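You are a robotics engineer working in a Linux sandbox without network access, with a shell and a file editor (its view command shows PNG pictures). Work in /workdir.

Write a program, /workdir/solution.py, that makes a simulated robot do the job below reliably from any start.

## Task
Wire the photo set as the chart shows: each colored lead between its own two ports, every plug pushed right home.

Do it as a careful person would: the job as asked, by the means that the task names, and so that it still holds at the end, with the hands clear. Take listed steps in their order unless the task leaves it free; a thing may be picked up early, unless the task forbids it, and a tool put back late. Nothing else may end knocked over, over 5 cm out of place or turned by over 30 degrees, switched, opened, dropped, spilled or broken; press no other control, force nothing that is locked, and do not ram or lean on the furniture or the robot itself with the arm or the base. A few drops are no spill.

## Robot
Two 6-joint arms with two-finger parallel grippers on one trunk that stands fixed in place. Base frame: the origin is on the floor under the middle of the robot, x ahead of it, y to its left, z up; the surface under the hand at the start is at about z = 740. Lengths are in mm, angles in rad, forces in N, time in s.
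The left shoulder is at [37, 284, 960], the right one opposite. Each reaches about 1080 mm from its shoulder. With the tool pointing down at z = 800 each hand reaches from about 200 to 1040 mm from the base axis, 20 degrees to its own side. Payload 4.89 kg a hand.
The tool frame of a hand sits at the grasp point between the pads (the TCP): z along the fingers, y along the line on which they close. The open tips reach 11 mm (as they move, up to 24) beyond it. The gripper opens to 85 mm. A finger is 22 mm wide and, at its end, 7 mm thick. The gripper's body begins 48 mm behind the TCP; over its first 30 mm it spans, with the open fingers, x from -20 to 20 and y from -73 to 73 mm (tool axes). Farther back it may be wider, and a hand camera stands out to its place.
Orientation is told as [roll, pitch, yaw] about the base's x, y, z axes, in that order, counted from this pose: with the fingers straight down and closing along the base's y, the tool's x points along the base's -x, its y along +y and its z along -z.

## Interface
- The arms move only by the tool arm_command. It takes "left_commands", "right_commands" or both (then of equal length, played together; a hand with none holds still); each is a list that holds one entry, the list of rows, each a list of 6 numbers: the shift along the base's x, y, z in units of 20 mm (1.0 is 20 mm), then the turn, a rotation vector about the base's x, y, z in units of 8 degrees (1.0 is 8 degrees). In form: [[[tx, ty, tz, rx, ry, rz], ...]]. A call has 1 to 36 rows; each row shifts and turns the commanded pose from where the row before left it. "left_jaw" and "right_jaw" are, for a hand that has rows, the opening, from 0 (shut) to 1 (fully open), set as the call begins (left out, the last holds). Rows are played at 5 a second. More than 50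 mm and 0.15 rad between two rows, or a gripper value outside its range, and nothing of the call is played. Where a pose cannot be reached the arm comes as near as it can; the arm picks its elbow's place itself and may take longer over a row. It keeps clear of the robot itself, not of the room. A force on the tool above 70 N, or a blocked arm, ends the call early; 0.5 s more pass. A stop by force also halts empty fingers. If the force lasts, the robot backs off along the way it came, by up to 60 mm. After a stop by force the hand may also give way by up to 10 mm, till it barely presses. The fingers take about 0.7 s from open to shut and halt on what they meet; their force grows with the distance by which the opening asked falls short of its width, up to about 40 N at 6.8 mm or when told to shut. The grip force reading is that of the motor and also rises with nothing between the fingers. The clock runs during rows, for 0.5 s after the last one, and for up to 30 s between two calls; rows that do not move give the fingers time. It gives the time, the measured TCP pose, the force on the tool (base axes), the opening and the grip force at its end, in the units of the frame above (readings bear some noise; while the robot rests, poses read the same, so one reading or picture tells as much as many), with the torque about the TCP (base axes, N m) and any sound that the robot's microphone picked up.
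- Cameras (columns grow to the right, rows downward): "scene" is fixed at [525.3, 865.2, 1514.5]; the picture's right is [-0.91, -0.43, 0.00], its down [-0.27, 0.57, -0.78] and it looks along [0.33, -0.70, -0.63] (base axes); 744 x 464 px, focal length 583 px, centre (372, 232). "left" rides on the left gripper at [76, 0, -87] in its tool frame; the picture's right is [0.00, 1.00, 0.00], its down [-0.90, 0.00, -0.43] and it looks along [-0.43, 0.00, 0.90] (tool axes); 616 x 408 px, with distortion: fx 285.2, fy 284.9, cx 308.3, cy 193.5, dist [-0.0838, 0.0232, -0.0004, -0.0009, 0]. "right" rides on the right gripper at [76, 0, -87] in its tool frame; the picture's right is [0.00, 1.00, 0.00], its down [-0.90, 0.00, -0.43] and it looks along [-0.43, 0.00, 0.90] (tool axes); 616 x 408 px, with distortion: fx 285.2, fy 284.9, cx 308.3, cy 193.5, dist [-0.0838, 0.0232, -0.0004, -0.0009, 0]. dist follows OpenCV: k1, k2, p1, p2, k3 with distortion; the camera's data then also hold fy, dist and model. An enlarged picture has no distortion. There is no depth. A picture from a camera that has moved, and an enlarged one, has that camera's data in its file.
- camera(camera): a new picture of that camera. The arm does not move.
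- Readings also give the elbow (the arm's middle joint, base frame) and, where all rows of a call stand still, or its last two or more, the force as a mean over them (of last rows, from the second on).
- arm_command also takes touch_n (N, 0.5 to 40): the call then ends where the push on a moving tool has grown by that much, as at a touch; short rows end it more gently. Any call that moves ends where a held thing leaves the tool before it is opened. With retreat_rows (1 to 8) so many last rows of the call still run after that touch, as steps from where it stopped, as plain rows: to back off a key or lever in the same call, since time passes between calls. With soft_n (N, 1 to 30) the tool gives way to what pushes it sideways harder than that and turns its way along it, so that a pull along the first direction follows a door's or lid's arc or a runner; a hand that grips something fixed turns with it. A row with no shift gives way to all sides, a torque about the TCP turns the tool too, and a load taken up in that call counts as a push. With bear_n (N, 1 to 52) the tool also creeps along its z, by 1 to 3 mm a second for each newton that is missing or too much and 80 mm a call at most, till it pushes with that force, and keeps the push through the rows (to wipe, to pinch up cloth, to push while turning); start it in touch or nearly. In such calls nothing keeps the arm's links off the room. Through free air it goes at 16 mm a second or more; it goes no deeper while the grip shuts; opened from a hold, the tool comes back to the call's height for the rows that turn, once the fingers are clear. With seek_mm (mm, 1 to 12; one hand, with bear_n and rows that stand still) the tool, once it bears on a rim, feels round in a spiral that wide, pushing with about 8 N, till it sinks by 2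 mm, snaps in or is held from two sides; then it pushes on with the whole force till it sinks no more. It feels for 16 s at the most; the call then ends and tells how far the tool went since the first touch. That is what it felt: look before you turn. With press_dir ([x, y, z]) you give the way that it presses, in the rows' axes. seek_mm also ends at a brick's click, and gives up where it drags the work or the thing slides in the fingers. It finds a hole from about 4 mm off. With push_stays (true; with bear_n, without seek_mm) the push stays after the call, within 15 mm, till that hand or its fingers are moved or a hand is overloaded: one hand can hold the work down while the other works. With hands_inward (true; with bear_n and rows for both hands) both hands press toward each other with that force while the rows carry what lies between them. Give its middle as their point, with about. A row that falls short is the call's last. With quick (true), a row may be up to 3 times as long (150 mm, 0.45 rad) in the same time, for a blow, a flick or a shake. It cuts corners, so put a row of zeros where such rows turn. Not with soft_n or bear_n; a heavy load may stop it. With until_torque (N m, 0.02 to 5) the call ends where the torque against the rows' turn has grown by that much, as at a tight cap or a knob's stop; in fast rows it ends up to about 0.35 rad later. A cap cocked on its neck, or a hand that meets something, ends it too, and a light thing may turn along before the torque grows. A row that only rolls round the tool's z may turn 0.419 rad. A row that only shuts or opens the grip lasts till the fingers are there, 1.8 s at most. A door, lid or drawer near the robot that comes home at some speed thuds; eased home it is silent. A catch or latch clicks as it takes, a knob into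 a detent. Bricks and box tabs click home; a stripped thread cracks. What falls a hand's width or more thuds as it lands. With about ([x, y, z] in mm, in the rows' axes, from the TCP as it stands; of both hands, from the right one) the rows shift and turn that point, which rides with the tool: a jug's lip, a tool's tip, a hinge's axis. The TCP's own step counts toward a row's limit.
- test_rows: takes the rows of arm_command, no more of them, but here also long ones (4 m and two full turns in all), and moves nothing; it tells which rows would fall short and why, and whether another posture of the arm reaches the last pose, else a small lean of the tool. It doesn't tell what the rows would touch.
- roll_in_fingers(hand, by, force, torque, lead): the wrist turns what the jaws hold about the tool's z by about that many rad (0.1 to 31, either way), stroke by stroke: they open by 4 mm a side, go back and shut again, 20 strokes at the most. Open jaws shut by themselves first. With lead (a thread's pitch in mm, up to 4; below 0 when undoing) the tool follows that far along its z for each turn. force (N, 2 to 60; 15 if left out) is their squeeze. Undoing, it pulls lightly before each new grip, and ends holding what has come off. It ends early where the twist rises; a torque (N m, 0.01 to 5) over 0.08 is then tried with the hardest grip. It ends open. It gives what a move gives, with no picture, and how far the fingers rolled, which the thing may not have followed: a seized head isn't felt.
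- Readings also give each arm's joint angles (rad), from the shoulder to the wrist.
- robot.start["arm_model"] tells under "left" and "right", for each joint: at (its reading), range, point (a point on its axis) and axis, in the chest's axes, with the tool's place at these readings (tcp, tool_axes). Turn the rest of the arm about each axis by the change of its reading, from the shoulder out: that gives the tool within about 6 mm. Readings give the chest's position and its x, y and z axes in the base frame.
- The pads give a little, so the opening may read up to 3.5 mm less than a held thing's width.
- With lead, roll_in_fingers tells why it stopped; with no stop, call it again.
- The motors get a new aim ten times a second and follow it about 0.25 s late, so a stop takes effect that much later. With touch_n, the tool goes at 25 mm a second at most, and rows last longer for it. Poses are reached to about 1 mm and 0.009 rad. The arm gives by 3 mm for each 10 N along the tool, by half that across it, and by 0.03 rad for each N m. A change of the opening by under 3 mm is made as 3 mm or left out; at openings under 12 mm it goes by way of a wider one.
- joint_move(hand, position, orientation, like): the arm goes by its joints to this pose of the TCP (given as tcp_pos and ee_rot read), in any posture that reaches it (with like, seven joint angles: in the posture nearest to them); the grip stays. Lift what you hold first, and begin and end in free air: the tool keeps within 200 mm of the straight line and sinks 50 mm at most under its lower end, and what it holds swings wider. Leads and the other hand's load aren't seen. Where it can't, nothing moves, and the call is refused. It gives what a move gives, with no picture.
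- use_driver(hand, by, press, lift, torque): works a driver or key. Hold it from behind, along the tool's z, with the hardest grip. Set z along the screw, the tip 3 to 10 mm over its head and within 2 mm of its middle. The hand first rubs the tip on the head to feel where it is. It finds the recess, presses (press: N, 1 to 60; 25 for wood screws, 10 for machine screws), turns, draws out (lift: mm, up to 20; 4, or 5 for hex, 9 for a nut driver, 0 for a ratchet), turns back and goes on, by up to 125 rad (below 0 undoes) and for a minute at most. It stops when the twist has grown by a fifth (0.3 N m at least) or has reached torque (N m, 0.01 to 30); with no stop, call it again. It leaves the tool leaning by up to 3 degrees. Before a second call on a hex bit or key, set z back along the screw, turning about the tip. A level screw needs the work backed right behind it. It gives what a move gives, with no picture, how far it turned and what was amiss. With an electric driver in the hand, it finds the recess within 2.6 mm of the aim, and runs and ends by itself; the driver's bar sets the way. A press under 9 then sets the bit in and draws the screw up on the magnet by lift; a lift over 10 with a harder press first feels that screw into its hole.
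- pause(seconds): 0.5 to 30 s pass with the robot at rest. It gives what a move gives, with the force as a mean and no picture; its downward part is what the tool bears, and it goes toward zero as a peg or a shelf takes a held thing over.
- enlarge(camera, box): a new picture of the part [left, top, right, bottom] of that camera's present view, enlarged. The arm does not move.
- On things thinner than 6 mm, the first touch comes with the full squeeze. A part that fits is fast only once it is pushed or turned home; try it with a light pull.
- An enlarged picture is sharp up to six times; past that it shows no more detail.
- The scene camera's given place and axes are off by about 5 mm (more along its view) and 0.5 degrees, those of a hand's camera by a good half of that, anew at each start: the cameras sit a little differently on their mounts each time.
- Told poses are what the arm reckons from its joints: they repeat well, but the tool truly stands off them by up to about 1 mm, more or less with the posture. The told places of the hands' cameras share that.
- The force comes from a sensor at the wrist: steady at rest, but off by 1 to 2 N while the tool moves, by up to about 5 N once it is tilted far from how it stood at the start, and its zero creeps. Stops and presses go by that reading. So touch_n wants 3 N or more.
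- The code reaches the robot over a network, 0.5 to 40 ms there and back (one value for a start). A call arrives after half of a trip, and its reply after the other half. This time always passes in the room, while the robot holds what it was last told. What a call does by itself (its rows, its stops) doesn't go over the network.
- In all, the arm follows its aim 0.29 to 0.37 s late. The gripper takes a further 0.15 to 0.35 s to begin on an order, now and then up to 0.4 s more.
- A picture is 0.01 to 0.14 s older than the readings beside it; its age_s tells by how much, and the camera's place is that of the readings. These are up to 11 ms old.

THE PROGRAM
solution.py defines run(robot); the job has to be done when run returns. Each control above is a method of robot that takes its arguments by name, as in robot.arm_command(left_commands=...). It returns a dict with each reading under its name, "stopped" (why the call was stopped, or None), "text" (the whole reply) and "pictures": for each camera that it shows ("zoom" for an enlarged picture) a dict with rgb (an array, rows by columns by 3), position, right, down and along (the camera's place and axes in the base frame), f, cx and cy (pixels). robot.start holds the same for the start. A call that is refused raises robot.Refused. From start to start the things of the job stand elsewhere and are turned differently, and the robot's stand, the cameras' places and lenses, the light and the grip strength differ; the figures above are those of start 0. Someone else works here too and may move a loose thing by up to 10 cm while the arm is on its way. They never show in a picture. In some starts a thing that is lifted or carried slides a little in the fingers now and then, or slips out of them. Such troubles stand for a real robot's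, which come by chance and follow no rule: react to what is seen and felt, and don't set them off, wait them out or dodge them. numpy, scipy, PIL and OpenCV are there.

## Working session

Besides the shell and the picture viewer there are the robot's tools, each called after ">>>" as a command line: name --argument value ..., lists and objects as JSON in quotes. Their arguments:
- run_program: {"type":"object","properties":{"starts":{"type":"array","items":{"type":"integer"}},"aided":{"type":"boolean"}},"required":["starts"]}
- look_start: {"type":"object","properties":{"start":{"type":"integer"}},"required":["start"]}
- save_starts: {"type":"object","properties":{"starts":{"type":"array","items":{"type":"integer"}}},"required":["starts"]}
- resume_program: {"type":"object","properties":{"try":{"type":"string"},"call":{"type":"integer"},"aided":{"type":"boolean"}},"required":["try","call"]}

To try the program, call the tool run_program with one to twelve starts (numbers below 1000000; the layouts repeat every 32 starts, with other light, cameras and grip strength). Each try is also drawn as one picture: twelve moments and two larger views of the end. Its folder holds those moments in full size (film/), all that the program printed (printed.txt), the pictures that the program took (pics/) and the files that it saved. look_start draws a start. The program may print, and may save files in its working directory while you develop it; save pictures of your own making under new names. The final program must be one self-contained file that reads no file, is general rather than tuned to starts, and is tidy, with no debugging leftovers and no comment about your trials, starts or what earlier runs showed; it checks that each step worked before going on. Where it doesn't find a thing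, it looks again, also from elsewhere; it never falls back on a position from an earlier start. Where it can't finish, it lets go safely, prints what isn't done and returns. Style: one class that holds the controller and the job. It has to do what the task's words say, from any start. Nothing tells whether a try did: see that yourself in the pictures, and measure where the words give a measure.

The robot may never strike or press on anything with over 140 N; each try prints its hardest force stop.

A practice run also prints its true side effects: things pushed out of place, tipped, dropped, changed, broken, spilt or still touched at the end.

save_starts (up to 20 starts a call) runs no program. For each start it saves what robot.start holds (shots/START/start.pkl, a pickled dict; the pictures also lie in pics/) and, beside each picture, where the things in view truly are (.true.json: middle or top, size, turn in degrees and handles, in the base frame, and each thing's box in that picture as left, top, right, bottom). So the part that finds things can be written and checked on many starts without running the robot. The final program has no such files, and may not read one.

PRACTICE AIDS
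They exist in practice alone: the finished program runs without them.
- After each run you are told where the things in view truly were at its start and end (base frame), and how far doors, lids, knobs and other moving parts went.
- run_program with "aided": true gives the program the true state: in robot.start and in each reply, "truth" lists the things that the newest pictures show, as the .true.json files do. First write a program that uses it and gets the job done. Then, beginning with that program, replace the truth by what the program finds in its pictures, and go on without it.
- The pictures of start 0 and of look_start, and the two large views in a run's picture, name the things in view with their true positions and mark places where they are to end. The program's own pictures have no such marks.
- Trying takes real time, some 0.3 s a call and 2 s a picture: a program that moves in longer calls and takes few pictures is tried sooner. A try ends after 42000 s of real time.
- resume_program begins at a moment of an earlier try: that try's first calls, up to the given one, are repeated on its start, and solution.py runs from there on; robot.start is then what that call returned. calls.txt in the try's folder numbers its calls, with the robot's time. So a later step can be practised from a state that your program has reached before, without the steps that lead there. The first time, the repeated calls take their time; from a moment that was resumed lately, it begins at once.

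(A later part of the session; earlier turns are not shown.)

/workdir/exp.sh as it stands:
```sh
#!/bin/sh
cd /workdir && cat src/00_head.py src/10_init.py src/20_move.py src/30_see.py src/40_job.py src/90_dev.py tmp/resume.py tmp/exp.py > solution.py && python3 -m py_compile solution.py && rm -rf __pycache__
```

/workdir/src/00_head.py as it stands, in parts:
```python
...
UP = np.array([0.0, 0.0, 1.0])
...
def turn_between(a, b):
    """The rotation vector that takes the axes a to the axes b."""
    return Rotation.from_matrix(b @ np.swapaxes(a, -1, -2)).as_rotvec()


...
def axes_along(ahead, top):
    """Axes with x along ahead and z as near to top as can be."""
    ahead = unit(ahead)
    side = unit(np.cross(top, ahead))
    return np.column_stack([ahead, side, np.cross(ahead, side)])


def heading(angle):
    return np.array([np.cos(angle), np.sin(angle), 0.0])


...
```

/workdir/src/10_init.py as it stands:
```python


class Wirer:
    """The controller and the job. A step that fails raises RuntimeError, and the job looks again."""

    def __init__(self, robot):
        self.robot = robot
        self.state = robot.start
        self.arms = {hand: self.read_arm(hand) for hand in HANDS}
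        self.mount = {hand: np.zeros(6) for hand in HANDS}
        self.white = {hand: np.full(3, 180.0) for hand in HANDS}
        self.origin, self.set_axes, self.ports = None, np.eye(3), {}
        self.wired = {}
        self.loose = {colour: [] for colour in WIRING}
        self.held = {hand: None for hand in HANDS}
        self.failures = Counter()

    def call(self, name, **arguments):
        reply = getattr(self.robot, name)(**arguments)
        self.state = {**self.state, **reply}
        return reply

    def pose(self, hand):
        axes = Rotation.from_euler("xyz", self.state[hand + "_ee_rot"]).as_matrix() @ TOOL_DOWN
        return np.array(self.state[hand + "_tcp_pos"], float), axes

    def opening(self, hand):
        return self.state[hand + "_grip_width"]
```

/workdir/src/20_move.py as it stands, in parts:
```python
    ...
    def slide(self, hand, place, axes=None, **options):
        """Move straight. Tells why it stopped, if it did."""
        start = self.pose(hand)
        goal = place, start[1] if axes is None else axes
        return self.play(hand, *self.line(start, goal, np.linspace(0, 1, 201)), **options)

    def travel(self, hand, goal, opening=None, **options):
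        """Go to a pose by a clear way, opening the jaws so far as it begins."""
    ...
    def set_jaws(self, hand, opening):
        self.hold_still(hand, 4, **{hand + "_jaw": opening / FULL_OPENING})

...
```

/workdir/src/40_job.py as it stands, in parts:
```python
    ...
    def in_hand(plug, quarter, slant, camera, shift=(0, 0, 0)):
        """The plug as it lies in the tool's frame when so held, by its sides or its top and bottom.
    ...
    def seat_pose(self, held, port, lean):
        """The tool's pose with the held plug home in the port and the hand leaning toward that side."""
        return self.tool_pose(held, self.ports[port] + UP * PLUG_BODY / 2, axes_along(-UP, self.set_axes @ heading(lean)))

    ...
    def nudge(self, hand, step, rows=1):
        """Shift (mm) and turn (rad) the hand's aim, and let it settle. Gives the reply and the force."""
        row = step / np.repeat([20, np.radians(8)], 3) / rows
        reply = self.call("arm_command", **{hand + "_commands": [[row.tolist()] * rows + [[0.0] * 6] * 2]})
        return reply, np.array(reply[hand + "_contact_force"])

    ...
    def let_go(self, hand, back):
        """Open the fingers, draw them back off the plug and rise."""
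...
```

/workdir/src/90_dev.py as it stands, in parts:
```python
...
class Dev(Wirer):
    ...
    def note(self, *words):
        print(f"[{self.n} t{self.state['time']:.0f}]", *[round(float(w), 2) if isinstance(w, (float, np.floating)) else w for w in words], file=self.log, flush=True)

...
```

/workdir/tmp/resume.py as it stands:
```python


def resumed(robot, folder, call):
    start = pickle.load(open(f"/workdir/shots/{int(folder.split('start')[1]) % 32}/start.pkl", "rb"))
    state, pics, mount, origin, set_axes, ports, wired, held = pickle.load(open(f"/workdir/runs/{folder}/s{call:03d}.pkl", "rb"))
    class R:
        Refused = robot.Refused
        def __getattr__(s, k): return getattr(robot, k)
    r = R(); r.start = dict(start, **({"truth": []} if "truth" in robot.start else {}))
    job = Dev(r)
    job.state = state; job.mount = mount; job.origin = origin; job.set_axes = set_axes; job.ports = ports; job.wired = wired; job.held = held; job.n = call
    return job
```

```bash
cd /workdir && cat > tmp/exp.py <<'E'
def run(robot):
    j = resumed(robot, "013_start2", 28); h = "right"; port = "dimmer POWER"
    held = j.held[h]
    seat, tool = j.seat_pose(held, port, 1.5 * np.pi)
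    zero = j.nudge(h, np.zeros(6))[1]
    j.slide(h, seat + 12.5 * UP, touch_n=5)
    def steps(n, dz, stop):
        start, tool = j.pose(h); sent = np.zeros(6); step = np.zeros(6); out = []
        for _ in range(n):
            step[2] = dz; sent += step
            r, f = j.nudge(h, step); p, R = j.pose(h); f = f - zero
            out.append("%.1f:%.0f%s" % (p[2] - seat[2], f[2], r.get("heard", "")))
            if abs(f[2]) > stop or r.get("heard"): break
            step = np.r_[np.clip(0.3 * f[:2], -2, 2), 0, 0.9 * turn_between(R, tool)]
        j.note(*out)
        j.nudge(h, np.r_[p - start, turn_between(tool, R)] - sent, rows=3)
    def tr():
        for t in robot.camera(camera="scene")["truth"]:
            if t["name"] == "red plug": j.note("   ", t["centre"], t["tilt"], t["yaw"], t["foot_top_z"])
    steps(10, -2.5, 11); tr()
    j.let_go(h, 40); tr()
    plug = SimpleNamespace(colour="red", size=(18., 13.), centre=j.ports[port] + UP * 20, axes=axes_along(-UP, heading(1.5 * np.pi)))
    held = j.in_hand(plug, 1, 38, 1)
    seat, tool = j.seat_pose(held, port, np.pi)
    j.travel(h, (seat + 5 * UP - 60 * tool[:, 2], tool), 31, touch_n=10)
    j.slide(h, seat + 5 * UP, touch_n=5); j.note(j.pose(h)[0] - seat)
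    zero = j.nudge(h, np.zeros(6))[1]
    j.set_jaws(h, 0); j.note(j.opening(h), j.state[h + "_contact_force"] - zero); tr()
    steps(10, 2.5, 30); tr()
    j.slide(h, seat + 12.5 * UP, touch_n=5)
    steps(12, -4, 45); tr()
    steps(14, 3, 45); tr()
E
./exp.sh
```

```text
(no output)
```

>>> resume_program --try "013_start2" --call 28 --aided true

```text
start 2: the program ran to its end; ended at 122 s after 45 calls; force stops 0; side effects: set red lead b is still touched; picture: runs/015_start2/film.png
truly, at the start (base frame, mm): yellow lead middle [895.0, 419.0, 742.0]; yellow plug middle [843.0, 294.0, 746.0], turned 169.0 degrees; yellow plug middle [896.0, 283.0, 746.0], turned 169.0 degrees; green lead middle [738.0, 480.0, 742.0]; green plug middle [770.0, 347.0, 746.0], turned -155.0 degrees; green plug middle [819.0, 370.0, 746.0], turned -155.0 degrees; red lead middle [719.0, -209.0, 742.0]; red plug middle [696.0, -75.0, 746.0], turned -2.0 degrees; red plug middle [750.0, -77.0, 746.0], turned -2.0 degrees; blue lead middle [823.0, -231.0, 742.0]; blue plug middle [838.0, -95.0, 746.0], turned -18.0 degrees; blue plug middle [889.0, -112.0, 746.0], turned -18.0 degrees
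truly, at the end (base frame, mm): yellow lead middle [895.0, 419.0, 742.0]; yellow plug middle [843.0, 294.0, 746.0], turned 169.0 degrees; yellow plug middle [896.0, 283.0, 746.0], turned 169.0 degrees; green lead middle [738.0, 480.0, 742.0]; green plug middle [770.0, 347.0, 746.0], turned -155.0 degrees; green plug middle [819.0, 370.0, 746.0], turned -155.0 degrees; red lead middle [857.0, 22.0, 779.0]; red plug middle [697.0, -69.0, 746.0], turned 118.0 degrees; red plug middle [837.0, 106.0, 795.0], turned -180.0 degrees; blue lead middle [820.0, -213.0, 742.0]; blue plug middle [837.0, -64.0, 746.0], turned -12.0 degrees; blue plug middle [889.0, -112.0, 746.0], turned -18.0 degrees; sample mug middle [1083.0, 152.0, 830.0], turned -70.0 degrees
```

```bash
cd /workdir && cut -c1-200 $(ls -d runs/* | tail -1)/log.txt
```

```text
[35 t71] 10.2:0 9.3:3 8.9:6 8.8:11 7.0:12
[36 t73]     [697.0, -69.0, 746.0] 90 118.0 [740.0, 753.0]
[36 t73]     [838.0, 106.0, 791.0] 0 179.0 [771.0, 811.0]
[39 t79]     [697.0, -69.0, 746.0] 90 118.0 [740.0, 753.0]
[39 t79]     [838.0, 106.0, 791.0] 0 179.0 [771.0, 810.0]
[41 t86] [-0.1  -0.33  4.66]
[43 t90] 13.3 [ 0.  -0.4  0.3]
[43 t90]     [697.0, -69.0, 746.0] 90 118.0 [740.0, 753.0]
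[43 t90]     [838.0, 106.0, 791.0] 0 -180.0 [771.0, 811.0]
[53 t102] 6.6:-1 9.5:-1 11.4:-1 14.6:-1 16.8:-1 19.6:-2 21.6:-1 24.6:-1 27.1:-1 29.3:-1
[54 t104]     [697.0, -69.0, 746.0] 90 118.0 [740.0, 753.0]
[54 t104]     [840.0, 105.0, 816.0] 0 -180.0 [796.0, 835.0]
[62 t114] 8.2:-0 6.5:3 4.9:6 4.8:13 2.8:14 2.7:20 -1.9:21snap
[63 t116]     [697.0, -69.0, 746.0] 90 118.0 [740.0, 753.0]
[63 t116]     [838.0, 106.0, 785.0] 0 -180.0 [765.0, 804.0]
[66 t120]   call None pop 
[66 t120] -1.8:-8 -1.7:-18 8.6:0pop
[67 t122]     [697.0, -69.0, 746.0] 90 118.0 [740.0, 753.0]
[67 t122]     [837.0, 106.0, 795.0] 1 -180.0 [776.0, 815.0]
```

```bash
cd /workdir; ls; wc -l src/*; cat build.sh exp.sh; cat src/00_head.py src/10_init.py
```

```text
build.sh
exp.sh
pics
runs
shots
solution.py
src
start0
tmp
  107 src/00_head.py
   29 src/10_init.py
  200 src/20_move.py
  330 src/30_see.py
  333 src/40_job.py
   54 src/90_dev.py
 1053 total
#!/bin/sh
cd /workdir && cat src/00_head.py src/10_init.py src/20_move.py src/30_see.py src/40_job.py src/90_dev.py > solution.py && python3 -m py_compile solution.py && rm -rf __pycache__
#!/bin/sh
cd /workdir && cat src/00_head.py src/10_init.py src/20_move.py src/30_see.py src/40_job.py src/90_dev.py tmp/resume.py tmp/exp.py > solution.py && python3 -m py_compile solution.py && rm -rf __pycache__
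"""Wire the photo set: each coloured lead between the two ports that the chart gives it.

The ports face up and the plugs lie flat, so a plug is taken with the hand slanted, turned
upright, measured in the fingers by both hand cameras and then felt into its port.
Lengths are in mm, angles in rad, forces in N.
"""
from collections import Counter
from types import SimpleNamespace

import cv2
import numpy as np
from scipy import ndimage
from scipy.optimize import least_squares
from scipy.spatial.transform import Rotation

HANDS = ("left", "right")
SIDE = {"left": 1, "right": -1}
OTHER = {"left": "right", "right": "left"}
UP = np.array([0.0, 0.0, 1.0])
TABLE_Z = 740.0
BOX_HEIGHT = 34.5

# The set's own frame: origin amid the dimmer's ports, x toward the backdrop, y to the left.
PORTS = {
    "dimmer LAMP A": (0, 72), "dimmer MOTOR": (0, 24),
    "dimmer POWER": (0, -24), "dimmer LAMP B": (0, -72),
    "left lamp": (127, 200), "turntable": (109, 40),
    "battery": (125, -115), "right lamp": (127, -250),
}
WIRING = {
    "red": ("dimmer POWER", "battery"),
    "blue": ("dimmer LAMP B", "right lamp"),
    "yellow": ("dimmer LAMP A", "left lamp"),
    "green": ("dimmer MOTOR", "turntable"),
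}
# What stands on the table, as x from, x to, y from, y to, height.
FURNITURE = np.array([
    (-38, 27, -97, 97, 35), (-19, 7, -121, 121, 7),            # dimmer and its lugs
    (95, 256, 170, 230, 35), (163, 187, 146, 254, 7),          # left lamp
    (95, 256, -280, -220, 35), (163, 187, -304, -196, 7),      # right lamp
    (188, 282, 175, 225, 150), (188, 282, -275, -225, 150),    # lamp heads
    (78, 180, 12, 68, 35), (112, 138, -13, 93, 7),             # turntable's motor
    (170, 310, -28, 108, 45), (195, 290, -40, 85, 142),        # turntable and mug
    (92, 198, -148, -82, 35), (132, 158, -172, -58, 7),        # battery
    (315, 470, -190, 230, 260), (255, 480, 225, 660, 290),     # backdrop and chart
], float)
TABLE_FRONT = -165.0

# Hue (degrees), its tolerance and the saturation of each lead, against a grey table.
COLOURS = {"red": (2, 13, 0.75), "yellow": (51, 8, 0.78), "green": (112, 30, 0.52), "blue": (218, 13, 0.65)}
PLUG_WIDTH = {"red": 18.0, "yellow": 13.0, "green": 13.0, "blue": 13.0}
PLUG_THICKNESS, PLUG_BODY, PLUG_PIN, PLUG_SLEEVE = 13.0, 30.0, 9.5, 10.0
CORD_REACH = 350.0

TOOL_DOWN = np.diag([-1.0, 1.0, -1.0])
CAMERA_AT = np.array([76.0, 0.0, -87.0])
CAMERA_TILT = np.arctan2(0.43, 0.90)
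FINGER_HEEL = np.array([-11.0, 0.0, 24.0])
FULL_OPENING = 85.0
MOVING_JOINTS = [0, 1, 3, 4, 5, 6]

# Ways to hold a plug: the fingers' slant to it (degrees), the camera over (1) or behind (-1) it, and a cost.
HOLDS = ((38, 1, 0.0), (45, 1, 0.3), (52, 1, 0.7), (52, -1, 1.0), (60, -1, 1.2), (66, -1, 1.6), (72, -1, 2.2))
STEEP_HOLDS = tuple((slant, camera, abs(slant - 80) / 30) for slant in (50, 65, 78, 90, 105, 120) for camera in (1, -1))
# Where a hand looks from: distance, turn toward its own side and forward tilt (degrees).
PORT_STANCES = ((370, 0, 18), (330, -50, 22), (300, 35, 12))
PLUG_STANCES = ((360, 0, 0), (320, -60, 15), (320, 50, 15), (300, -25, 25), (300, 25, 25), (400, 0, 25))


def unit(v):
    return np.asarray(v, float) / np.linalg.norm(v)


def turn(rotvec):
    return Rotation.from_rotvec(rotvec).as_matrix()


def turn_between(a, b):
    """The rotation vector that takes the axes a to the axes b."""
    return Rotation.from_matrix(b @ np.swapaxes(a, -1, -2)).as_rotvec()


def angle_about(axis, a, b):
    """The turn about the axis that takes the direction a to the direction b."""
    return np.arctan2(np.cross(a, b) @ axis, np.sum(a * b, axis=-1) - (a @ axis) * (b @ axis))


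def rotate(axes, vectors):
    return np.einsum("...ij,...j->...i", axes, vectors)


def axes_along(ahead, top):
    """Axes with x along ahead and z as near to top as can be."""
    ahead = unit(ahead)
    side = unit(np.cross(top, ahead))
    return np.column_stack([ahead, side, np.cross(ahead, side)])


def heading(angle):
    return np.array([np.cos(angle), np.sin(angle), 0.0])


def corners(low, high):
    return np.array([(x, y, z) for x in (low[0], high[0]) for y in (low[1], high[1])
                     for z in (low[2], high[2])], float)




class Wirer:
    """The controller and the job. A step that fails raises RuntimeError, and the job looks again."""

    def __init__(self, robot):
        self.robot = robot
        self.state = robot.start
        self.arms = {hand: self.read_arm(hand) for hand in HANDS}
        self.mount = {hand: np.zeros(6) for hand in HANDS}
        self.white = {hand: np.full(3, 180.0) for hand in HANDS}
        self.origin, self.set_axes, self.ports = None, np.eye(3), {}
        self.wired = {}
        self.loose = {colour: [] for colour in WIRING}
        self.held = {hand: None for hand in HANDS}
        self.failures = Counter()

    def call(self, name, **arguments):
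        reply = getattr(self.robot, name)(**arguments)
        self.state = {**self.state, **reply}
        return reply

    def pose(self, hand):
        axes = Rotation.from_euler("xyz", self.state[hand + "_ee_rot"]).as_matrix() @ TOOL_DOWN
        return np.array(self.state[hand + "_tcp_pos"], float), axes

    def opening(self, hand):
        return self.state[hand + "_grip_width"]
```

```bash
cd /workdir; cat src/20_move.py
```

```text
    # ------------------------------------------------------------------ the arms

    def read_arm(self, hand):
        """The arm's joints as they stand at the start, in the base frame."""
        model = self.robot.start["arm_model"][hand]
        chest, chest_axes = np.array(self.state["chest position"]), np.array(self.state["chest axes"])
        at, limits, points, lines = (np.array(model[key], float)[MOVING_JOINTS]
                                     for key in ("at", "range", "point", "axis"))
        points, lines = chest + points @ chest_axes, np.array([unit(line) for line in lines @ chest_axes])
        limits = limits + (0.06, -0.06)
        limits[2, 0], limits[4] = 0.25, (0.3, np.pi - 0.3)
        return SimpleNamespace(
            at=at, limits=limits, points=points, lines=lines, tcp=chest + model["tcp"] @ chest_axes,
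            axes=Rotation.from_matrix((model["tool_axes"] @ chest_axes).T).as_matrix(),
            wrist=points[5] + lines[5] * ((points[4] - points[5]) @ lines[5]))

    def forward(self, hand, joints):
        """For rows of joint angles: the tool's places, its axes and the places of the joints."""
        arm = self.arms[hand]
        axes, shift, points = np.tile(np.eye(3), (len(joints), 1, 1)), 0, []
        for point, line, angles in zip(arm.points, arm.lines, (joints - arm.at).T):
            points.append(axes @ point + shift)
            step = turn(line * angles[:, None])
            shift, axes = shift + rotate(axes, point - step @ point), axes @ step
        points.insert(5, axes @ arm.wrist + shift)
        return axes @ arm.tcp + shift, axes @ arm.axes, np.stack(points, axis=1)

    def inverse(self, hand, places, axes):
        """Joint angles for rows of tool poses, in the posture that the arm starts in, and which exist."""
        arm = self.arms[hand]
        (pan, lift, bend, pitch, swing, roll), points = arm.lines, arm.points
        change = axes @ arm.axes.T
        wrist = places + change @ (arm.wrist - arm.tcp) - points[0]
        home = arm.wrist - points[0]
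        aside = home @ lift
        ahead = np.sqrt(np.maximum(np.sum(np.cross(wrist, pan) ** 2, axis=1) - aside ** 2, 1))
        panned = angle_about(pan, ahead[:, None] * unit(home - aside * lift - (home @ pan) * pan) + aside * lift, wrist)
        undo = turn(-pan * panned[:, None])
        wrist, change = points[0] + rotate(undo, wrist), undo @ change
        pitched = angle_about(lift, np.cross(lift, roll), np.cross(lift, change @ roll))
        link = turn(lift * pitched[:, None])
        change = np.swapaxes(link, 1, 2) @ change
        swung = angle_about(swing, roll, change @ roll)
        rolled = angle_about(roll, swing, turn(-swing * swung[:, None]) @ change @ swing)
        span = wrist - link @ (arm.wrist - points[3]) - points[1]
        upper, fore = points[2] - points[1], points[3] - points[2]
        a, b, c = (np.linalg.norm(np.cross(v, lift), axis=-1) for v in (upper, fore, span))
        bent = np.arccos(np.clip((c * c - a * a - b * b) / (2 * a * b), -1, 1)) - angle_about(bend, upper, fore)
        lifted = angle_about(lift, upper + turn(bend * bent[:, None]) @ fore, span)
        joints = arm.at + np.column_stack(
            [panned, lifted, bent, (pitched - lifted - bent * (bend @ lift)) * (pitch @ lift), swung, rolled])
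        middle = arm.limits.mean(axis=1)
        joints = middle + (joints - middle + np.pi) % (2 * np.pi) - np.pi
        return joints, np.all((joints > arm.limits[:, 0]) & (joints < arm.limits[:, 1]), axis=1)

    def joints(self, hand):
        return np.array(self.state[hand + "_joint angles"], float)[MOVING_JOINTS]

    # ------------------------------------------------------------------ keeping clear

    @staticmethod
    def finger_tip(opening):
        return FINGER_HEEL[2] - 13 * (opening / FULL_OPENING) ** 2.3

    def gripper_balls(self, opening):
        """The gripper as balls (x, y, z, radius) in the tool's frame; the pads' come first."""
        half, tip = opening / 2, self.finger_tip(opening)
        pad = [(x, half + 3.7, tip - back, 4) for x in (-7.5, 0, 7.5) for back in (3.5, 11, 19)]
        finger = [(-5, half + 5, tip - 26, 9), (5, half + 5, tip - 26, 9), (0, half + 13, tip - 43, 16),
                  (0, half + 18, tip - 57, 20), (0, half / 2 + 32, -50, 22), (0, 48, -69, 24),
                  (0, 20, -72, 29), (0, 12, -97, 38)]
        body = [(0, 0, -128, 49), (80, 0, -97, 26), (55, 0, -112, 20), (-42, 0, -100, 24)]
        mirror = np.array([(1, 1, 1, 1), (1, -1, 1, 1)])[:, None]
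        return np.vstack([*(pad * mirror), *(finger * mirror), body])

    def balls(self, hand, joints, opening, plug=None):
        """Gripper, arm and held plug as balls in the base frame, for rows of joint angles."""
        places, axes, points = self.forward(hand, joints)
        tool = self.gripper_balls(opening)
        if plug is not None:
            tool = np.vstack([tool, [(*(plug.centre + plug.axes[:, 0] * ahead), radius)
                                     for ahead, radius in ((21, 4), (8, 8), (-8, 8))]])
        links = [points[:, i] + share * (points[:, i + 1] - points[:, i])
                 for i, shares in ((2, (0, 0.2, 0.4, 0.6, 0.8)), (3, (0.15, 0.55)), (4, (-0.1, 0.5)), (5, (-0.1, 0.6)))
                 for share in shares]
        centres = np.concatenate([places[:, None] + tool[:, :3] @ np.swapaxes(axes, 1, 2), np.stack(links, axis=1)], axis=1)
        return centres, np.r_[tool[:, 3], np.full(7, 85.0), np.full(4, 58.0)]

    def clearance(self, hand, joints, opening, plug=None, ignore=(), working=False):
        """The least gap to everything known, for rows of joint angles.

        Ports and loose plugs in ignore don't count. For a hand at work, the surface
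        under the pads doesn't count either, since they are meant to come close to it.
        """
        centres, radii = self.balls(hand, joints, opening, plug)
        other, other_radii = self.balls(OTHER[hand], self.joints(OTHER[hand])[None], self.opening(OTHER[hand]))
        things = [(*centre, radius + 15) for centre, radius in zip(other[0], other_radii) if radius > 15]
        things = [] if working else things
        things += [(*(loose.centre + loose.axes[:, 0] * ahead), radius + loose.size[0] / 2 - 6.5)
                   for plugs in self.loose.values() for loose in plugs if all(loose is not each for each in ignore)
                   for ahead, radius in ((20, 3), (9, 7.5), (0, 7.5), (-9, 7.5), (-19, 4))]
        gaps = np.full(centres.shape[:2], 1000.0)
        for *centre, radius in things:
            gaps = np.minimum(gaps, np.linalg.norm(centres - centre, axis=-1) - radius)
        if self.origin is None:
            return (np.minimum(gaps, centres[..., 2] - TABLE_Z - 160) - radii).min(axis=1)
        boxes = [(TABLE_FRONT, 1000, -1000, 1000, 0), *FURNITURE]
        for port in set(self.wired) - {each for each in ignore if isinstance(each, str)}:
            x, y = PORTS[port]
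            boxes += [(x - 9, x + 9, y - 8, y + 8, BOX_HEIGHT + PLUG_BODY), (x - 3, x + 3, y - 3, y + 3, BOX_HEIGHT + 55)]
        x, y, z = np.moveaxis(self.in_set(centres), -1, 0)
        for near, far, right, left, top in boxes:
            dx, dy, dz = np.maximum(near - x, x - far), np.maximum(right - y, y - left), z - top
            outside = np.sqrt(np.maximum(dx, 0) ** 2 + np.maximum(dy, 0) ** 2 + np.maximum(dz, 0) ** 2)
            gap = outside + np.minimum(np.maximum(np.maximum(dx, dy), dz), 0)
            if working:
                gap = np.where((dz - radii > 0) & (radii < 10), 1000, gap)
            gaps = np.minimum(gaps, gap)
        return (gaps - radii).min(axis=1)

    # ------------------------------------------------------------------ moving

    @staticmethod
    def line(start, goal, shares):
        """Poses at these shares of the straight way between two poses."""
        return (start[0] + shares[:, None] * (goal[0] - start[0]),
                turn(shares[:, None] * turn_between(start[1], goal[1])) @ start[1])

    def route(self, hand, start, goal, opening, plug=None):
        """A way between two poses that the arm can follow clear of everything, or None."""
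        ends, exists = self.inverse(hand, np.array([start[0], goal[0]]), np.array([start[1], goal[1]]))
        if not exists[1]:
            return None
        margin = min(15.0, self.clearance(hand, ends, opening, plug).min() - 1)
        anchors = [self.ports[port] + UP * PLUG_BODY for port in (WIRING[plug.colour] if plug else ())
                   if port in self.wired]
        time = np.linspace(0, 1, 321)
        for height in (0, 30, 60, 100, 150, 220):
            rise = 0.2 if height else 1e-6
            shares = np.clip((time - rise / 2) / (1 - rise), 0, 1)
            straight = self.line(start, goal, shares)
            swung = self.forward(hand, ends[0] + shares[:, None] * (ends[1] - ends[0]))
            swung_places = swung[0] + self.line((start[0] - swung[0][0], start[1]), (goal[0] - swung[0][-1], goal[1]), shares)[0]
            swung_places[:, 2] = straight[0][:, 2]
            arc = height * np.clip(np.minimum(time, 1 - time) / rise, 0, 1)[:, None] * UP
            for places, axes in (straight, (straight[0], swung[1]), (swung_places, swung[1])):
                places = places + arc
                joints, exists = self.inverse(hand, places[::5], axes[::5])
                pull = [np.linalg.norm(places - anchor, axis=1) for anchor in anchors]
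                if (exists[2:].all() and np.abs(np.diff(joints, axis=0)).max() < 0.3
                        and all(each.max() < max(CORD_REACH, each[0] + 10) for each in pull)
                        and self.clearance(hand, joints, opening, plug).min() >= margin):
                    return places, axes
        return None

    def play(self, hand, places, axes, stride=40.0, **options):
        """Follow a finely sampled way, in rows of about stride mm. Tells why it stopped, if it did."""
        effort = np.maximum(np.linalg.norm(np.diff(places, axis=0), axis=1) / stride,
                            np.linalg.norm(turn_between(axes[:-1], axes[1:]), axis=1) / 0.11)
        kept = 1 + np.flatnonzero(np.diff(np.floor(np.cumsum(effort)), append=np.inf))
        place, tool = self.pose(hand)
        places, axes = np.vstack([place, places[kept]]), np.concatenate([[tool], axes[kept]])
        rows = np.column_stack([np.diff(places, axis=0) / 20, turn_between(axes[:-1], axes[1:]) / np.radians(8)])
        for first in range(0, len(rows), 36):
            if self.call("arm_command", **{hand + "_commands": [rows[first:first + 36].tolist()]}, **options)["stopped"]:
                return self.state["stopped"]
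        place, tool = self.pose(hand)
        if np.linalg.norm(place - places[-1]) > 8 or np.linalg.norm(turn_between(tool, axes[-1])) > 0.06:
            return "it fell short"
        return None

    def slide(self, hand, place, axes=None, **options):
        """Move straight. Tells why it stopped, if it did."""
        start = self.pose(hand)
        goal = place, start[1] if axes is None else axes
        return self.play(hand, *self.line(start, goal, np.linspace(0, 1, 201)), **options)

    def travel(self, hand, goal, opening=None, **options):
        """Go to a pose by a clear way, opening the jaws so far as it begins."""
        way = self.route(hand, self.pose(hand), goal, max(self.opening(hand), opening or 0), self.held[hand])
        if way is None:
            raise RuntimeError(f"no clear way for the {hand} hand")
        if opening is not None:
            options[hand + "_jaw"] = opening / FULL_OPENING
        stopped = self.play(hand, *way, **options)
        if stopped:
            raise RuntimeError(f"the {hand} hand did not arrive: {stopped}")

    def hold_still(self, hand, rows, **options):
        return self.call("arm_command", **{hand + "_commands": [[[0.0] * 6] * rows]}, **options)

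    def set_jaws(self, hand, opening):
        self.hold_still(hand, 4, **{hand + "_jaw": opening / FULL_OPENING})

    def park(self, hand):
        """Take the hand out of the way, to its own side."""
        place = np.array([520.0, 430.0 * SIDE[hand], 1020.0])
        if np.linalg.norm(self.pose(hand)[0] - place) > 20:
            self.travel(hand, (place, TOOL_DOWN))
```

```bash
cd /workdir; cat src/30_see.py
```

```text
    # ------------------------------------------------------------------ pictures

    def make_view(self, camera, picture):
        """A picture with its camera's data and with where the grippers stood."""
        view = SimpleNamespace(
            camera=camera, rgb=picture["rgb"], told_at=np.array(picture["position"], float),
            told_axes=np.column_stack([picture["right"], picture["down"], picture["along"]]),
            matrix=np.array([[picture["f"], 0, picture["cx"] - 0.5],
                             [0, picture.get("fy", picture["f"]), picture["cy"] - 0.5], [0, 0, 1]]),
            dist=np.array(picture.get("dist", np.zeros(5)), float), masks=None,
            grippers=[(*self.pose(hand), self.opening(hand)) for hand in HANDS])
        self.place_view(view, self.mount[camera])
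        return view

    @staticmethod
    def place_view(view, mount):
        view.at = view.told_at + view.told_axes @ mount[:3]
        view.axes = view.told_axes @ turn(mount[3:])

    def take(self, camera):
        self.call("camera", camera=camera)
        view = self.make_view(camera, self.state["pictures"][camera])
        pixels = view.rgb[::3, ::3].reshape(-1, 3).astype(float)
        bright = pixels.max(axis=1)
        grey = (pixels.min(axis=1) > 0.67 * bright) & (bright >= np.median(bright))
        if grey.mean() > 0.05:
            self.white[camera] = np.median(pixels[grey], axis=0)
        view.white = self.white[camera]
        return view

    def take_enlarged(self, camera, point, radius):
        """An enlarged picture of what lies within radius of the point, or None if out of view."""
        wide = self.wide_view(camera)
        middle = self.project(wide, point)
        half = max(35.0, radius * wide.matrix[0, 0] / np.linalg.norm(point - wide.at)) * np.array([1.5, 1.0])
        size = np.array(wide.rgb.shape[1::-1])
        if np.any(middle < 0) or np.any(middle > size):
            return None
        half = np.minimum(half, size / 2)
        middle = np.clip(middle, half, size - half)
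        self.call("enlarge", camera=camera, box=[int(v) for v in (*(middle - half), *(middle + half))])
        view = self.make_view(camera, self.state["pictures"]["zoom"])
        view.white = self.white[camera]
        return view

    def wide_view(self, hand):
        """The geometry of a hand's camera as it stands now, without a new picture."""
        picture = dict(self.robot.start["pictures"][hand])
        tcp, axes = self.pose(hand)
        sin, cos = np.sin(CAMERA_TILT), np.cos(CAMERA_TILT)
        picture.update(position=tcp + axes @ CAMERA_AT, right=axes[:, 1],
                       down=axes @ (-cos, 0, -sin), along=axes @ (-sin, 0, cos))
        return self.make_view(hand, picture)

    @staticmethod
    def project(view, points):
        local = (np.asarray(points, float) - view.at) @ view.axes
        depth = np.maximum(local[..., 2], 1.0)
        x, y = (np.clip(local[..., i] / depth, -2, 2) for i in (0, 1))
        k1, k2, p1, p2, k3 = view.dist
        r = x * x + y * y
        gain = 1 + r * (k1 + r * (k2 + r * k3))
        bent = np.stack([x * gain + 2 * p1 * x * y + p2 * (r + 2 * x * x),
                         y * gain + p1 * (r + 2 * y * y) + 2 * p2 * x * y], axis=-1)
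        return bent * view.matrix.diagonal()[:2] + view.matrix[:2, 2]

    @staticmethod
    def rays(view, pixels):
        flat = cv2.undistortPoints(np.reshape(pixels, (-1, 1, 2)).astype(float), view.matrix, view.dist)[:, 0]
        return np.column_stack([flat, np.ones(len(flat))]) @ view.axes.T

    def sample(self, view, image, points, outside=0.0):
        """The image's values where the points (rows by columns by 3) show in the view."""
        pixels = self.project(view, points).astype(np.float32)
        return cv2.remap(image, pixels[..., 0], pixels[..., 1], cv2.INTER_LINEAR, borderValue=outside)

    def masks(self, view):
        """How much each pixel is of each lead's colour, and which pixels a gripper may hide."""
        if view.masks is None:
            rgb = cv2.GaussianBlur(view.rgb.astype(np.float32), (0, 0), 0.6) / view.white.astype(np.float32)
            hue, saturation, value = cv2.split(cv2.cvtColor(rgb, cv2.COLOR_RGB2HSV))
            coloured = np.clip(saturation * value / 0.04 - 1, 0, 1)
            view.masks = {}
            for colour, (middle, width, full) in COLOURS.items():
                near = np.clip((width - np.abs((hue - middle + 180) % 360 - 180)) / 3 + 0.5, 0, 1)
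                view.masks[colour] = near * coloured * np.clip((saturation / full - 0.3) / 0.45, 0, 1)
            hidden = np.zeros(hue.shape, np.uint8)
            for tcp, axes, opening in view.grippers:
                for block in self.gripper_blocks(opening):
                    points = tcp + block @ axes.T
                    if np.all((points - view.at) @ view.axes[:, 2] > 5):
                        cv2.fillConvexPoly(hidden, cv2.convexHull(self.project(view, points).astype(np.int32)), 1)
            view.hidden = hidden.astype(np.float32)
        return view.masks

    @staticmethod
    def gripper_blocks(opening):
        """The gripper as convex blocks in the tool's frame, a little oversize."""
        half = opening / 2
        tip = 25.5 - 13 * (opening / FULL_OPENING) ** 2.3
        blocks = [corners((-22, -48, -105), (22, 48, -46))]
        for side in ((1, 1, 1), (1, -1, 1)):
            knuckle = corners((-16, half, tip - 50), (16, half + 36, tip - 38))
            blocks.append(corners((-12.5, half, tip - 40), (12.5, half + 9, tip)) * side)
            blocks.append(np.vstack([corners((-9, half + 7, tip - 20), (9, half + 14, tip - 6)), knuckle]) * side)
            blocks.append(np.vstack([knuckle, corners((-21, 5, -85), (21, 72, -60))]) * side)
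        return blocks

    # ------------------------------------------------------------------ finding the ports

    def find_holes(self, view):
        """Solid dark spots in a bright surround, as points at the height of the boxes' tops."""
        step, start = 0.5, np.array([600.0, -480.0])
        x, y = np.meshgrid(np.arange(900) * step + start[0], np.arange(2000) * step + start[1], indexing="ij")
        top = np.stack([x, y, np.full_like(x, TABLE_Z + BOX_HEIGHT)], axis=-1)
        grey = self.sample(view, view.rgb.max(axis=2).astype(np.float32), top)
        around = cv2.morphologyEx(grey, cv2.MORPH_CLOSE, np.ones((25, 25), np.uint8))
        count, labels, stats, _ = cv2.connectedComponentsWithStats(
            ((grey < 0.6 * around) & (around > 50)).astype(np.uint8))
        holes = []
        for label in range(1, count):
            left, first, width, height, area = stats[label]
            if not 15 < area * step ** 2 < 130 or max(width, height) * step > 19 or min(left, first) < 6:
                continue
            window = np.s_[first - 6:first + height + 6, left - 6:left + width + 6]
            spot = (labels[window] == label).astype(np.uint8)
            near = cv2.dilate(spot, np.ones((7, 7), np.uint8)) > 0
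            ring = grey[window][(cv2.dilate(spot, np.ones((13, 13), np.uint8)) > 0) & ~near]
            white = np.median(ring)
            weight = np.clip(0.85 - grey[window] / max(white, 1), 0, 0.45) * near
            solid = area > 0.9 * cv2.contourArea(cv2.convexHull(np.argwhere(spot)))
            if solid and np.percentile(ring, 5) > 0.8 * white and weight.any():
                holes.append(start + step * (np.array(ndimage.center_of_mass(weight)) + (first - 6, left - 6)))
        return np.reshape(holes, (-1, 2))

    def match_ports(self, view):
        """Which port each hole of the view is, by their pattern: port number -> point."""
        holes = self.find_holes(view) @ (1, 1j)
        pattern = np.array(list(PORTS.values())) @ (1, 1j)
        best_score, best = 4.5, {}
        for i, j in np.argwhere(~np.eye(len(holes), dtype=bool)):
            for a, b in zip(*np.triu_indices(len(pattern), 1)):
                factor = (holes[j] - holes[i]) / (pattern[b] - pattern[a])
                if abs(abs(factor) - 1) > 0.05 or abs(np.angle(factor)) > 0.8:
                    continue
                gaps = np.abs(((pattern - pattern[a]) * factor + holes[i])[:, None] - holes)
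                hit = np.flatnonzero(gaps.min(axis=1) < 4)
                score = len(hit) - gaps.min(axis=1)[hit].sum() / 40
                if score > best_score:
                    best_score, best = score, {k: holes[gaps[k].argmin()] for k in hit}
        return {k: np.array([c.real, c.imag, TABLE_Z + BOX_HEIGHT]) for k, c in best.items()}

    def calibrate(self, sightings):
        """Fit the set's place, each port and both cameras' mounts to all sightings at once."""
        pattern = np.array([(x, y, 0.0) for x, y in PORTS.values()])
        seen = [(view, list(found), self.project(view, list(found.values()))) for view, found in sightings]
        guess = np.median([p - pattern[k] for _, found in sightings for k, p in found.items()], axis=0)
        spread = np.r_[np.tile([2, 2, 4, 0.005, 0.005, 0.005], 2), np.tile([0.4, 0.4, 0.1], 8), 200, 200, 0.25, 0.3]
        start = np.r_[np.zeros(36), guess, 0]

        def places(x):
            return x[36:39] + (pattern + x[12:36].reshape(8, 3)) @ turn(UP * x[39]).T

        def misses(x):
            parts = [(x - start) / spread]
            for view, numbers, pixels in seen:
                self.place_view(view, x[:12].reshape(2, 6)[HANDS.index(view.camera)])
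                parts.append((self.project(view, places(x)[numbers]) - pixels).ravel() / 0.5)
            return np.concatenate(parts)

        x = least_squares(misses, start, loss="soft_l1", f_scale=2.0, x_scale=np.minimum(spread, 2)).x
        self.mount = dict(zip(HANDS, x[:12].reshape(2, 6)))
        self.ports = dict(zip(PORTS, places(x)))
        self.origin, self.set_axes = x[36:39] - UP * BOX_HEIGHT, turn(UP * x[39])
        return np.median(np.abs(misses(x)[40:])) * 0.5

    # ------------------------------------------------------------------ finding the plugs

    def patches(self, views, colour, centre, radius):
        """The views, each resampled on a disc through the centre that faces its camera."""
        ticks = np.arange(-radius, radius + 0.1, 0.8)
        grid = np.stack(np.meshgrid(ticks, ticks), axis=-1)
        patches = []
        for view in views:
            axes = axes_along(centre - view.at, -view.axes[:, 1])
            distance = np.linalg.norm(centre - view.at)
            points = centre + grid @ axes[:, 1:].T
            masks = self.masks(view)
            own = self.sample(view, masks[colour], points)
            covered = sum(self.sample(view, mask, points) for name, mask in masks.items() if name != colour)
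            covered = covered + self.sample(view, view.hidden, points, outside=1.0)
            known = ((covered < 0.25) | (own > 0.7)) & (np.linalg.norm(grid, axis=-1) <= radius)
            if np.sum(own[known] > 0.5) > 80:
                patches.append(SimpleNamespace(
                    at=view.at, axes=axes, distance=distance, grid=grid[known], own=own[known],
                    blur=max(0.45, 0.6 * distance / view.matrix[0, 0]), play=0.3 + 0.002 * distance))
        return patches

    @staticmethod
    def outline_distance(patch, grid, size, centre, axes):
        """Signed distance of points of the patch from the outline of a plug's body and sleeve."""
        rounding = 1.8
        half = np.array([PLUG_BODY, *size]) / 2
        model = np.vstack([corners(rounding - half, half - rounding),
                           (-half[0], 0, 0), (-half[0] - PLUG_SLEEVE - 4, 0, 0)])
        local = (centre + model @ axes.T - patch.at) @ patch.axes
        scale = patch.distance / local[:, 0]
        flat = local[:, 1:] * scale[:, None]
        hull = flat[cv2.convexHull(flat[:8].astype(np.float32), returnPoints=False)[:, 0]]
        edges = np.roll(hull, -1, axis=0) - hull
        normals = edges[:, ::-1] * (1, -1) / (np.linalg.norm(edges, axis=1, keepdims=True) + 1e-9)
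        between = normals + np.roll(normals, 1, axis=0)
        normals = np.vstack([normals, between / (np.linalg.norm(between, axis=1, keepdims=True) + 1e-9)])
        body = (grid @ normals.T - (hull @ normals.T).max(axis=0)).max(axis=1) - rounding * scale[:8].mean()
        run = flat[9] - flat[8]
        share = np.clip((grid - flat[8]) @ run / (run @ run + 1e-6), 0, 1)
        sleeve = np.linalg.norm(grid - flat[8] - share[:, None] * run, axis=1) - (4.0 - 2.1 * share) * scale[8]
        return np.minimum(body, sleeve)

    def fit_plug(self, patches, size, centre, axes, spread):
        """Move a plug's model till its outline fits all patches, each of which may shift a little.

        A plug's x points to its pin; size is its width along y and its thickness along z.
        The spread says, in these axes, how far the first guess may be off in place and turn.
        """
        prior = 1 / np.r_[spread, np.repeat([patch.play for patch in patches], 2)] ** 2
        nudges = np.diag([0.1, 0.1, 0.1, 0.005, 0.005, 0.005])
        x = np.zeros(len(prior))
        for least_blur in (3, 3, 2, 2, 1.5, 1, 1, 0, 0, 0, 0, 0):
            poses = [(centre + axes @ y[:3], axes @ turn(y[3:])) for y in (x[:6], *(x[:6] + nudges))]
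            normal, pull, cost, filled, stray = np.diag(prior), -prior * x, prior @ x ** 2, [], []
            for number, patch in enumerate(patches):
                columns = np.r_[:6, 6 + 2 * number, 7 + 2 * number]
                grid, blur = patch.grid + x[columns[6:]], 1.5 * max(patch.blur, least_blur)
                distance = self.outline_distance(patch, grid, size, *poses[0])
                edge = np.tanh(distance / blur)
                weight = 0.25 / patch.blur
                miss = 0.5 - 0.5 * edge - patch.own
                band = np.abs(distance) < 2.5 * blur
                moved = [self.outline_distance(patch, grid[band], size, *pose) for pose in poses[1:]]
                moved += [self.outline_distance(patch, grid[band] + shift, size, *poses[0]) for shift in np.eye(2) / 10]
                slopes = (np.array(moved) - distance[band]) / np.r_[nudges.diagonal(), 0.1, 0.1][:, None]
                slopes *= -0.5 * (1 - edge[band] ** 2) / blur
                normal[np.ix_(columns, columns)] += weight * slopes @ slopes.T
                pull[columns] -= weight * slopes @ miss[band]
                cost += weight * miss @ miss
                filled.append(patch.own[distance < -0.7].sum() / max(60, np.sum(distance < -0.7)))
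                stray.append(patch.own[(distance > 1.5) & (distance < 4)].sum() / np.sum(patch.own > 0.5))
            x += np.linalg.solve(normal + np.diag(0.05 * normal.diagonal()), pull)
        return SimpleNamespace(size=size, centre=poses[0][0], axes=poses[0][1], cost=cost,
                               fit=min(filled) - np.mean(stray))

    def fit_loose_plug(self, views, colour, guess):
        """The plug that lies near the guess, as two views or more show it, or None."""
        patches = self.patches(views, colour, guess, 36)
        if len(patches) < 2:
            return None
        flat = (PLUG_WIDTH[colour], PLUG_THICKNESS)
        starts = [(guess + shift * heading(angle), axes_along(heading(angle), UP))
                  for angle in np.arange(12) * np.pi / 6 for shift in (-6, 0, 6)]
        centre, axes = max(starts, key=lambda start: sum(
            (patch.own - 0.4) @ (self.outline_distance(patch, patch.grid, flat, *start) < 0) for patch in patches))
        free = (8, 8, 8, 0.1, 0.4, 0.4)
        first = self.fit_plug(patches, flat, centre, axes, free)
        plug = min((self.fit_plug(patches, size, first.centre, first.axes @ turn(UP * end), free)
                    for size in {flat, flat[::-1]} for end in (0, np.pi)), key=lambda fit: fit.cost)
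        rest = self.origin[2] + plug.size[1] / 2
        plug.flat = False
        if plug.centre[2] < rest + 10 and abs(plug.axes[2, 0]) < 0.45:
            lying = self.fit_plug(patches, plug.size, np.r_[plug.centre[:2], rest],
                                  axes_along(plug.axes[:, 0] * (1, 1, 0), UP), (8, 8, 0.7, 0.05, 0.03, 0.4))
            if lying.cost < plug.cost + 20 or (plug.centre[2] < rest + 2.5 and lying.cost < plug.cost + 60):
                plug, lying.flat = lying, True
        plug.colour = colour
        return plug if plug.fit > 0.6 else None

    def thickness(self, view, colour):
        """For each pixel of the colour, how many pixels it is from the colour's edge."""
        mask = cv2.morphologyEx((self.masks(view)[colour] > 0.4).astype(np.uint8), cv2.MORPH_CLOSE, np.ones((2, 2)))
        return cv2.distanceTransform(mask, cv2.DIST_L2, 5)

    def plug_guesses(self, views, colour):
        """Places where at least two views show something of the colour as thick as a plug."""
        depths = [self.thickness(view, colour) for view in views]
        heights = self.origin[2] + np.arange(5, 90, 2.0)
        guesses = []
        for view, depth in zip(views, depths):
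            rows, columns = np.nonzero((depth >= 2) & (depth == ndimage.maximum_filter(depth, 5)))
            if not len(rows):
                continue
            rays = self.rays(view, np.column_stack([columns, rows]))
            points = view.at + rays[:, None] * ((heights - view.at[2]) / np.minimum(rays[:, 2:], -0.05))[..., None]
            votes, doubts = 0, 0
            for other, other_depth in zip(views, depths):
                scale = ((points - other.at) @ other.axes[:, 2]) / other.matrix[0, 0]
                inside = self.sample(other, other_depth, points) * scale
                visible = self.sample(other, other.hidden, points, outside=1.0) < 0.5
                votes = votes + np.where(inside > 3.8, np.minimum(inside, 6.5), 0)
                doubts = doubts + (visible & (inside < 1))
            score = np.where(votes > 7.5, votes - 4 * doubts - 0.02 * (heights - heights[0]), 0)
            guesses += [(row.max(), line[row.argmax()]) for row, line in zip(score, points) if row.max() > 4]
        kept = []
        for _, point in sorted(guesses, key=lambda guess: -guess[0]):
            if self.on_table(point, -60) and all(np.linalg.norm(point - other) > 14 for other in kept):
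                kept.append(point)
        return kept

    def find_plugs(self, views, colour):
        """The loose plugs of a colour that the views show."""
        seated = [self.ports[port] + UP * PLUG_BODY / 2 for port in WIRING[colour] if port in self.wired]
        plugs = []

        def apart(point, gap):
            return all(np.linalg.norm(point - other) > gap for other in seated + [plug.centre for plug in plugs])

        for guess in self.plug_guesses(views, colour)[:8]:
            if apart(guess, 17):
                found = self.fit_loose_plug(views, colour, guess)
                if found and apart(found.centre, 11):
                    plugs.append(found)
        return sorted(plugs, key=lambda plug: -plug.fit)[:2 - len(seated)]

    def in_set(self, points):
        return (np.asarray(points) - self.origin) @ self.set_axes

    def on_table(self, point, margin):
        """Whether the point is over the table in front of chart and backdrop."""
        x, y, _ = self.in_set(point)
        return TABLE_FRONT + margin < x < (250 if y > 200 else 330) and abs(y) < 600
```

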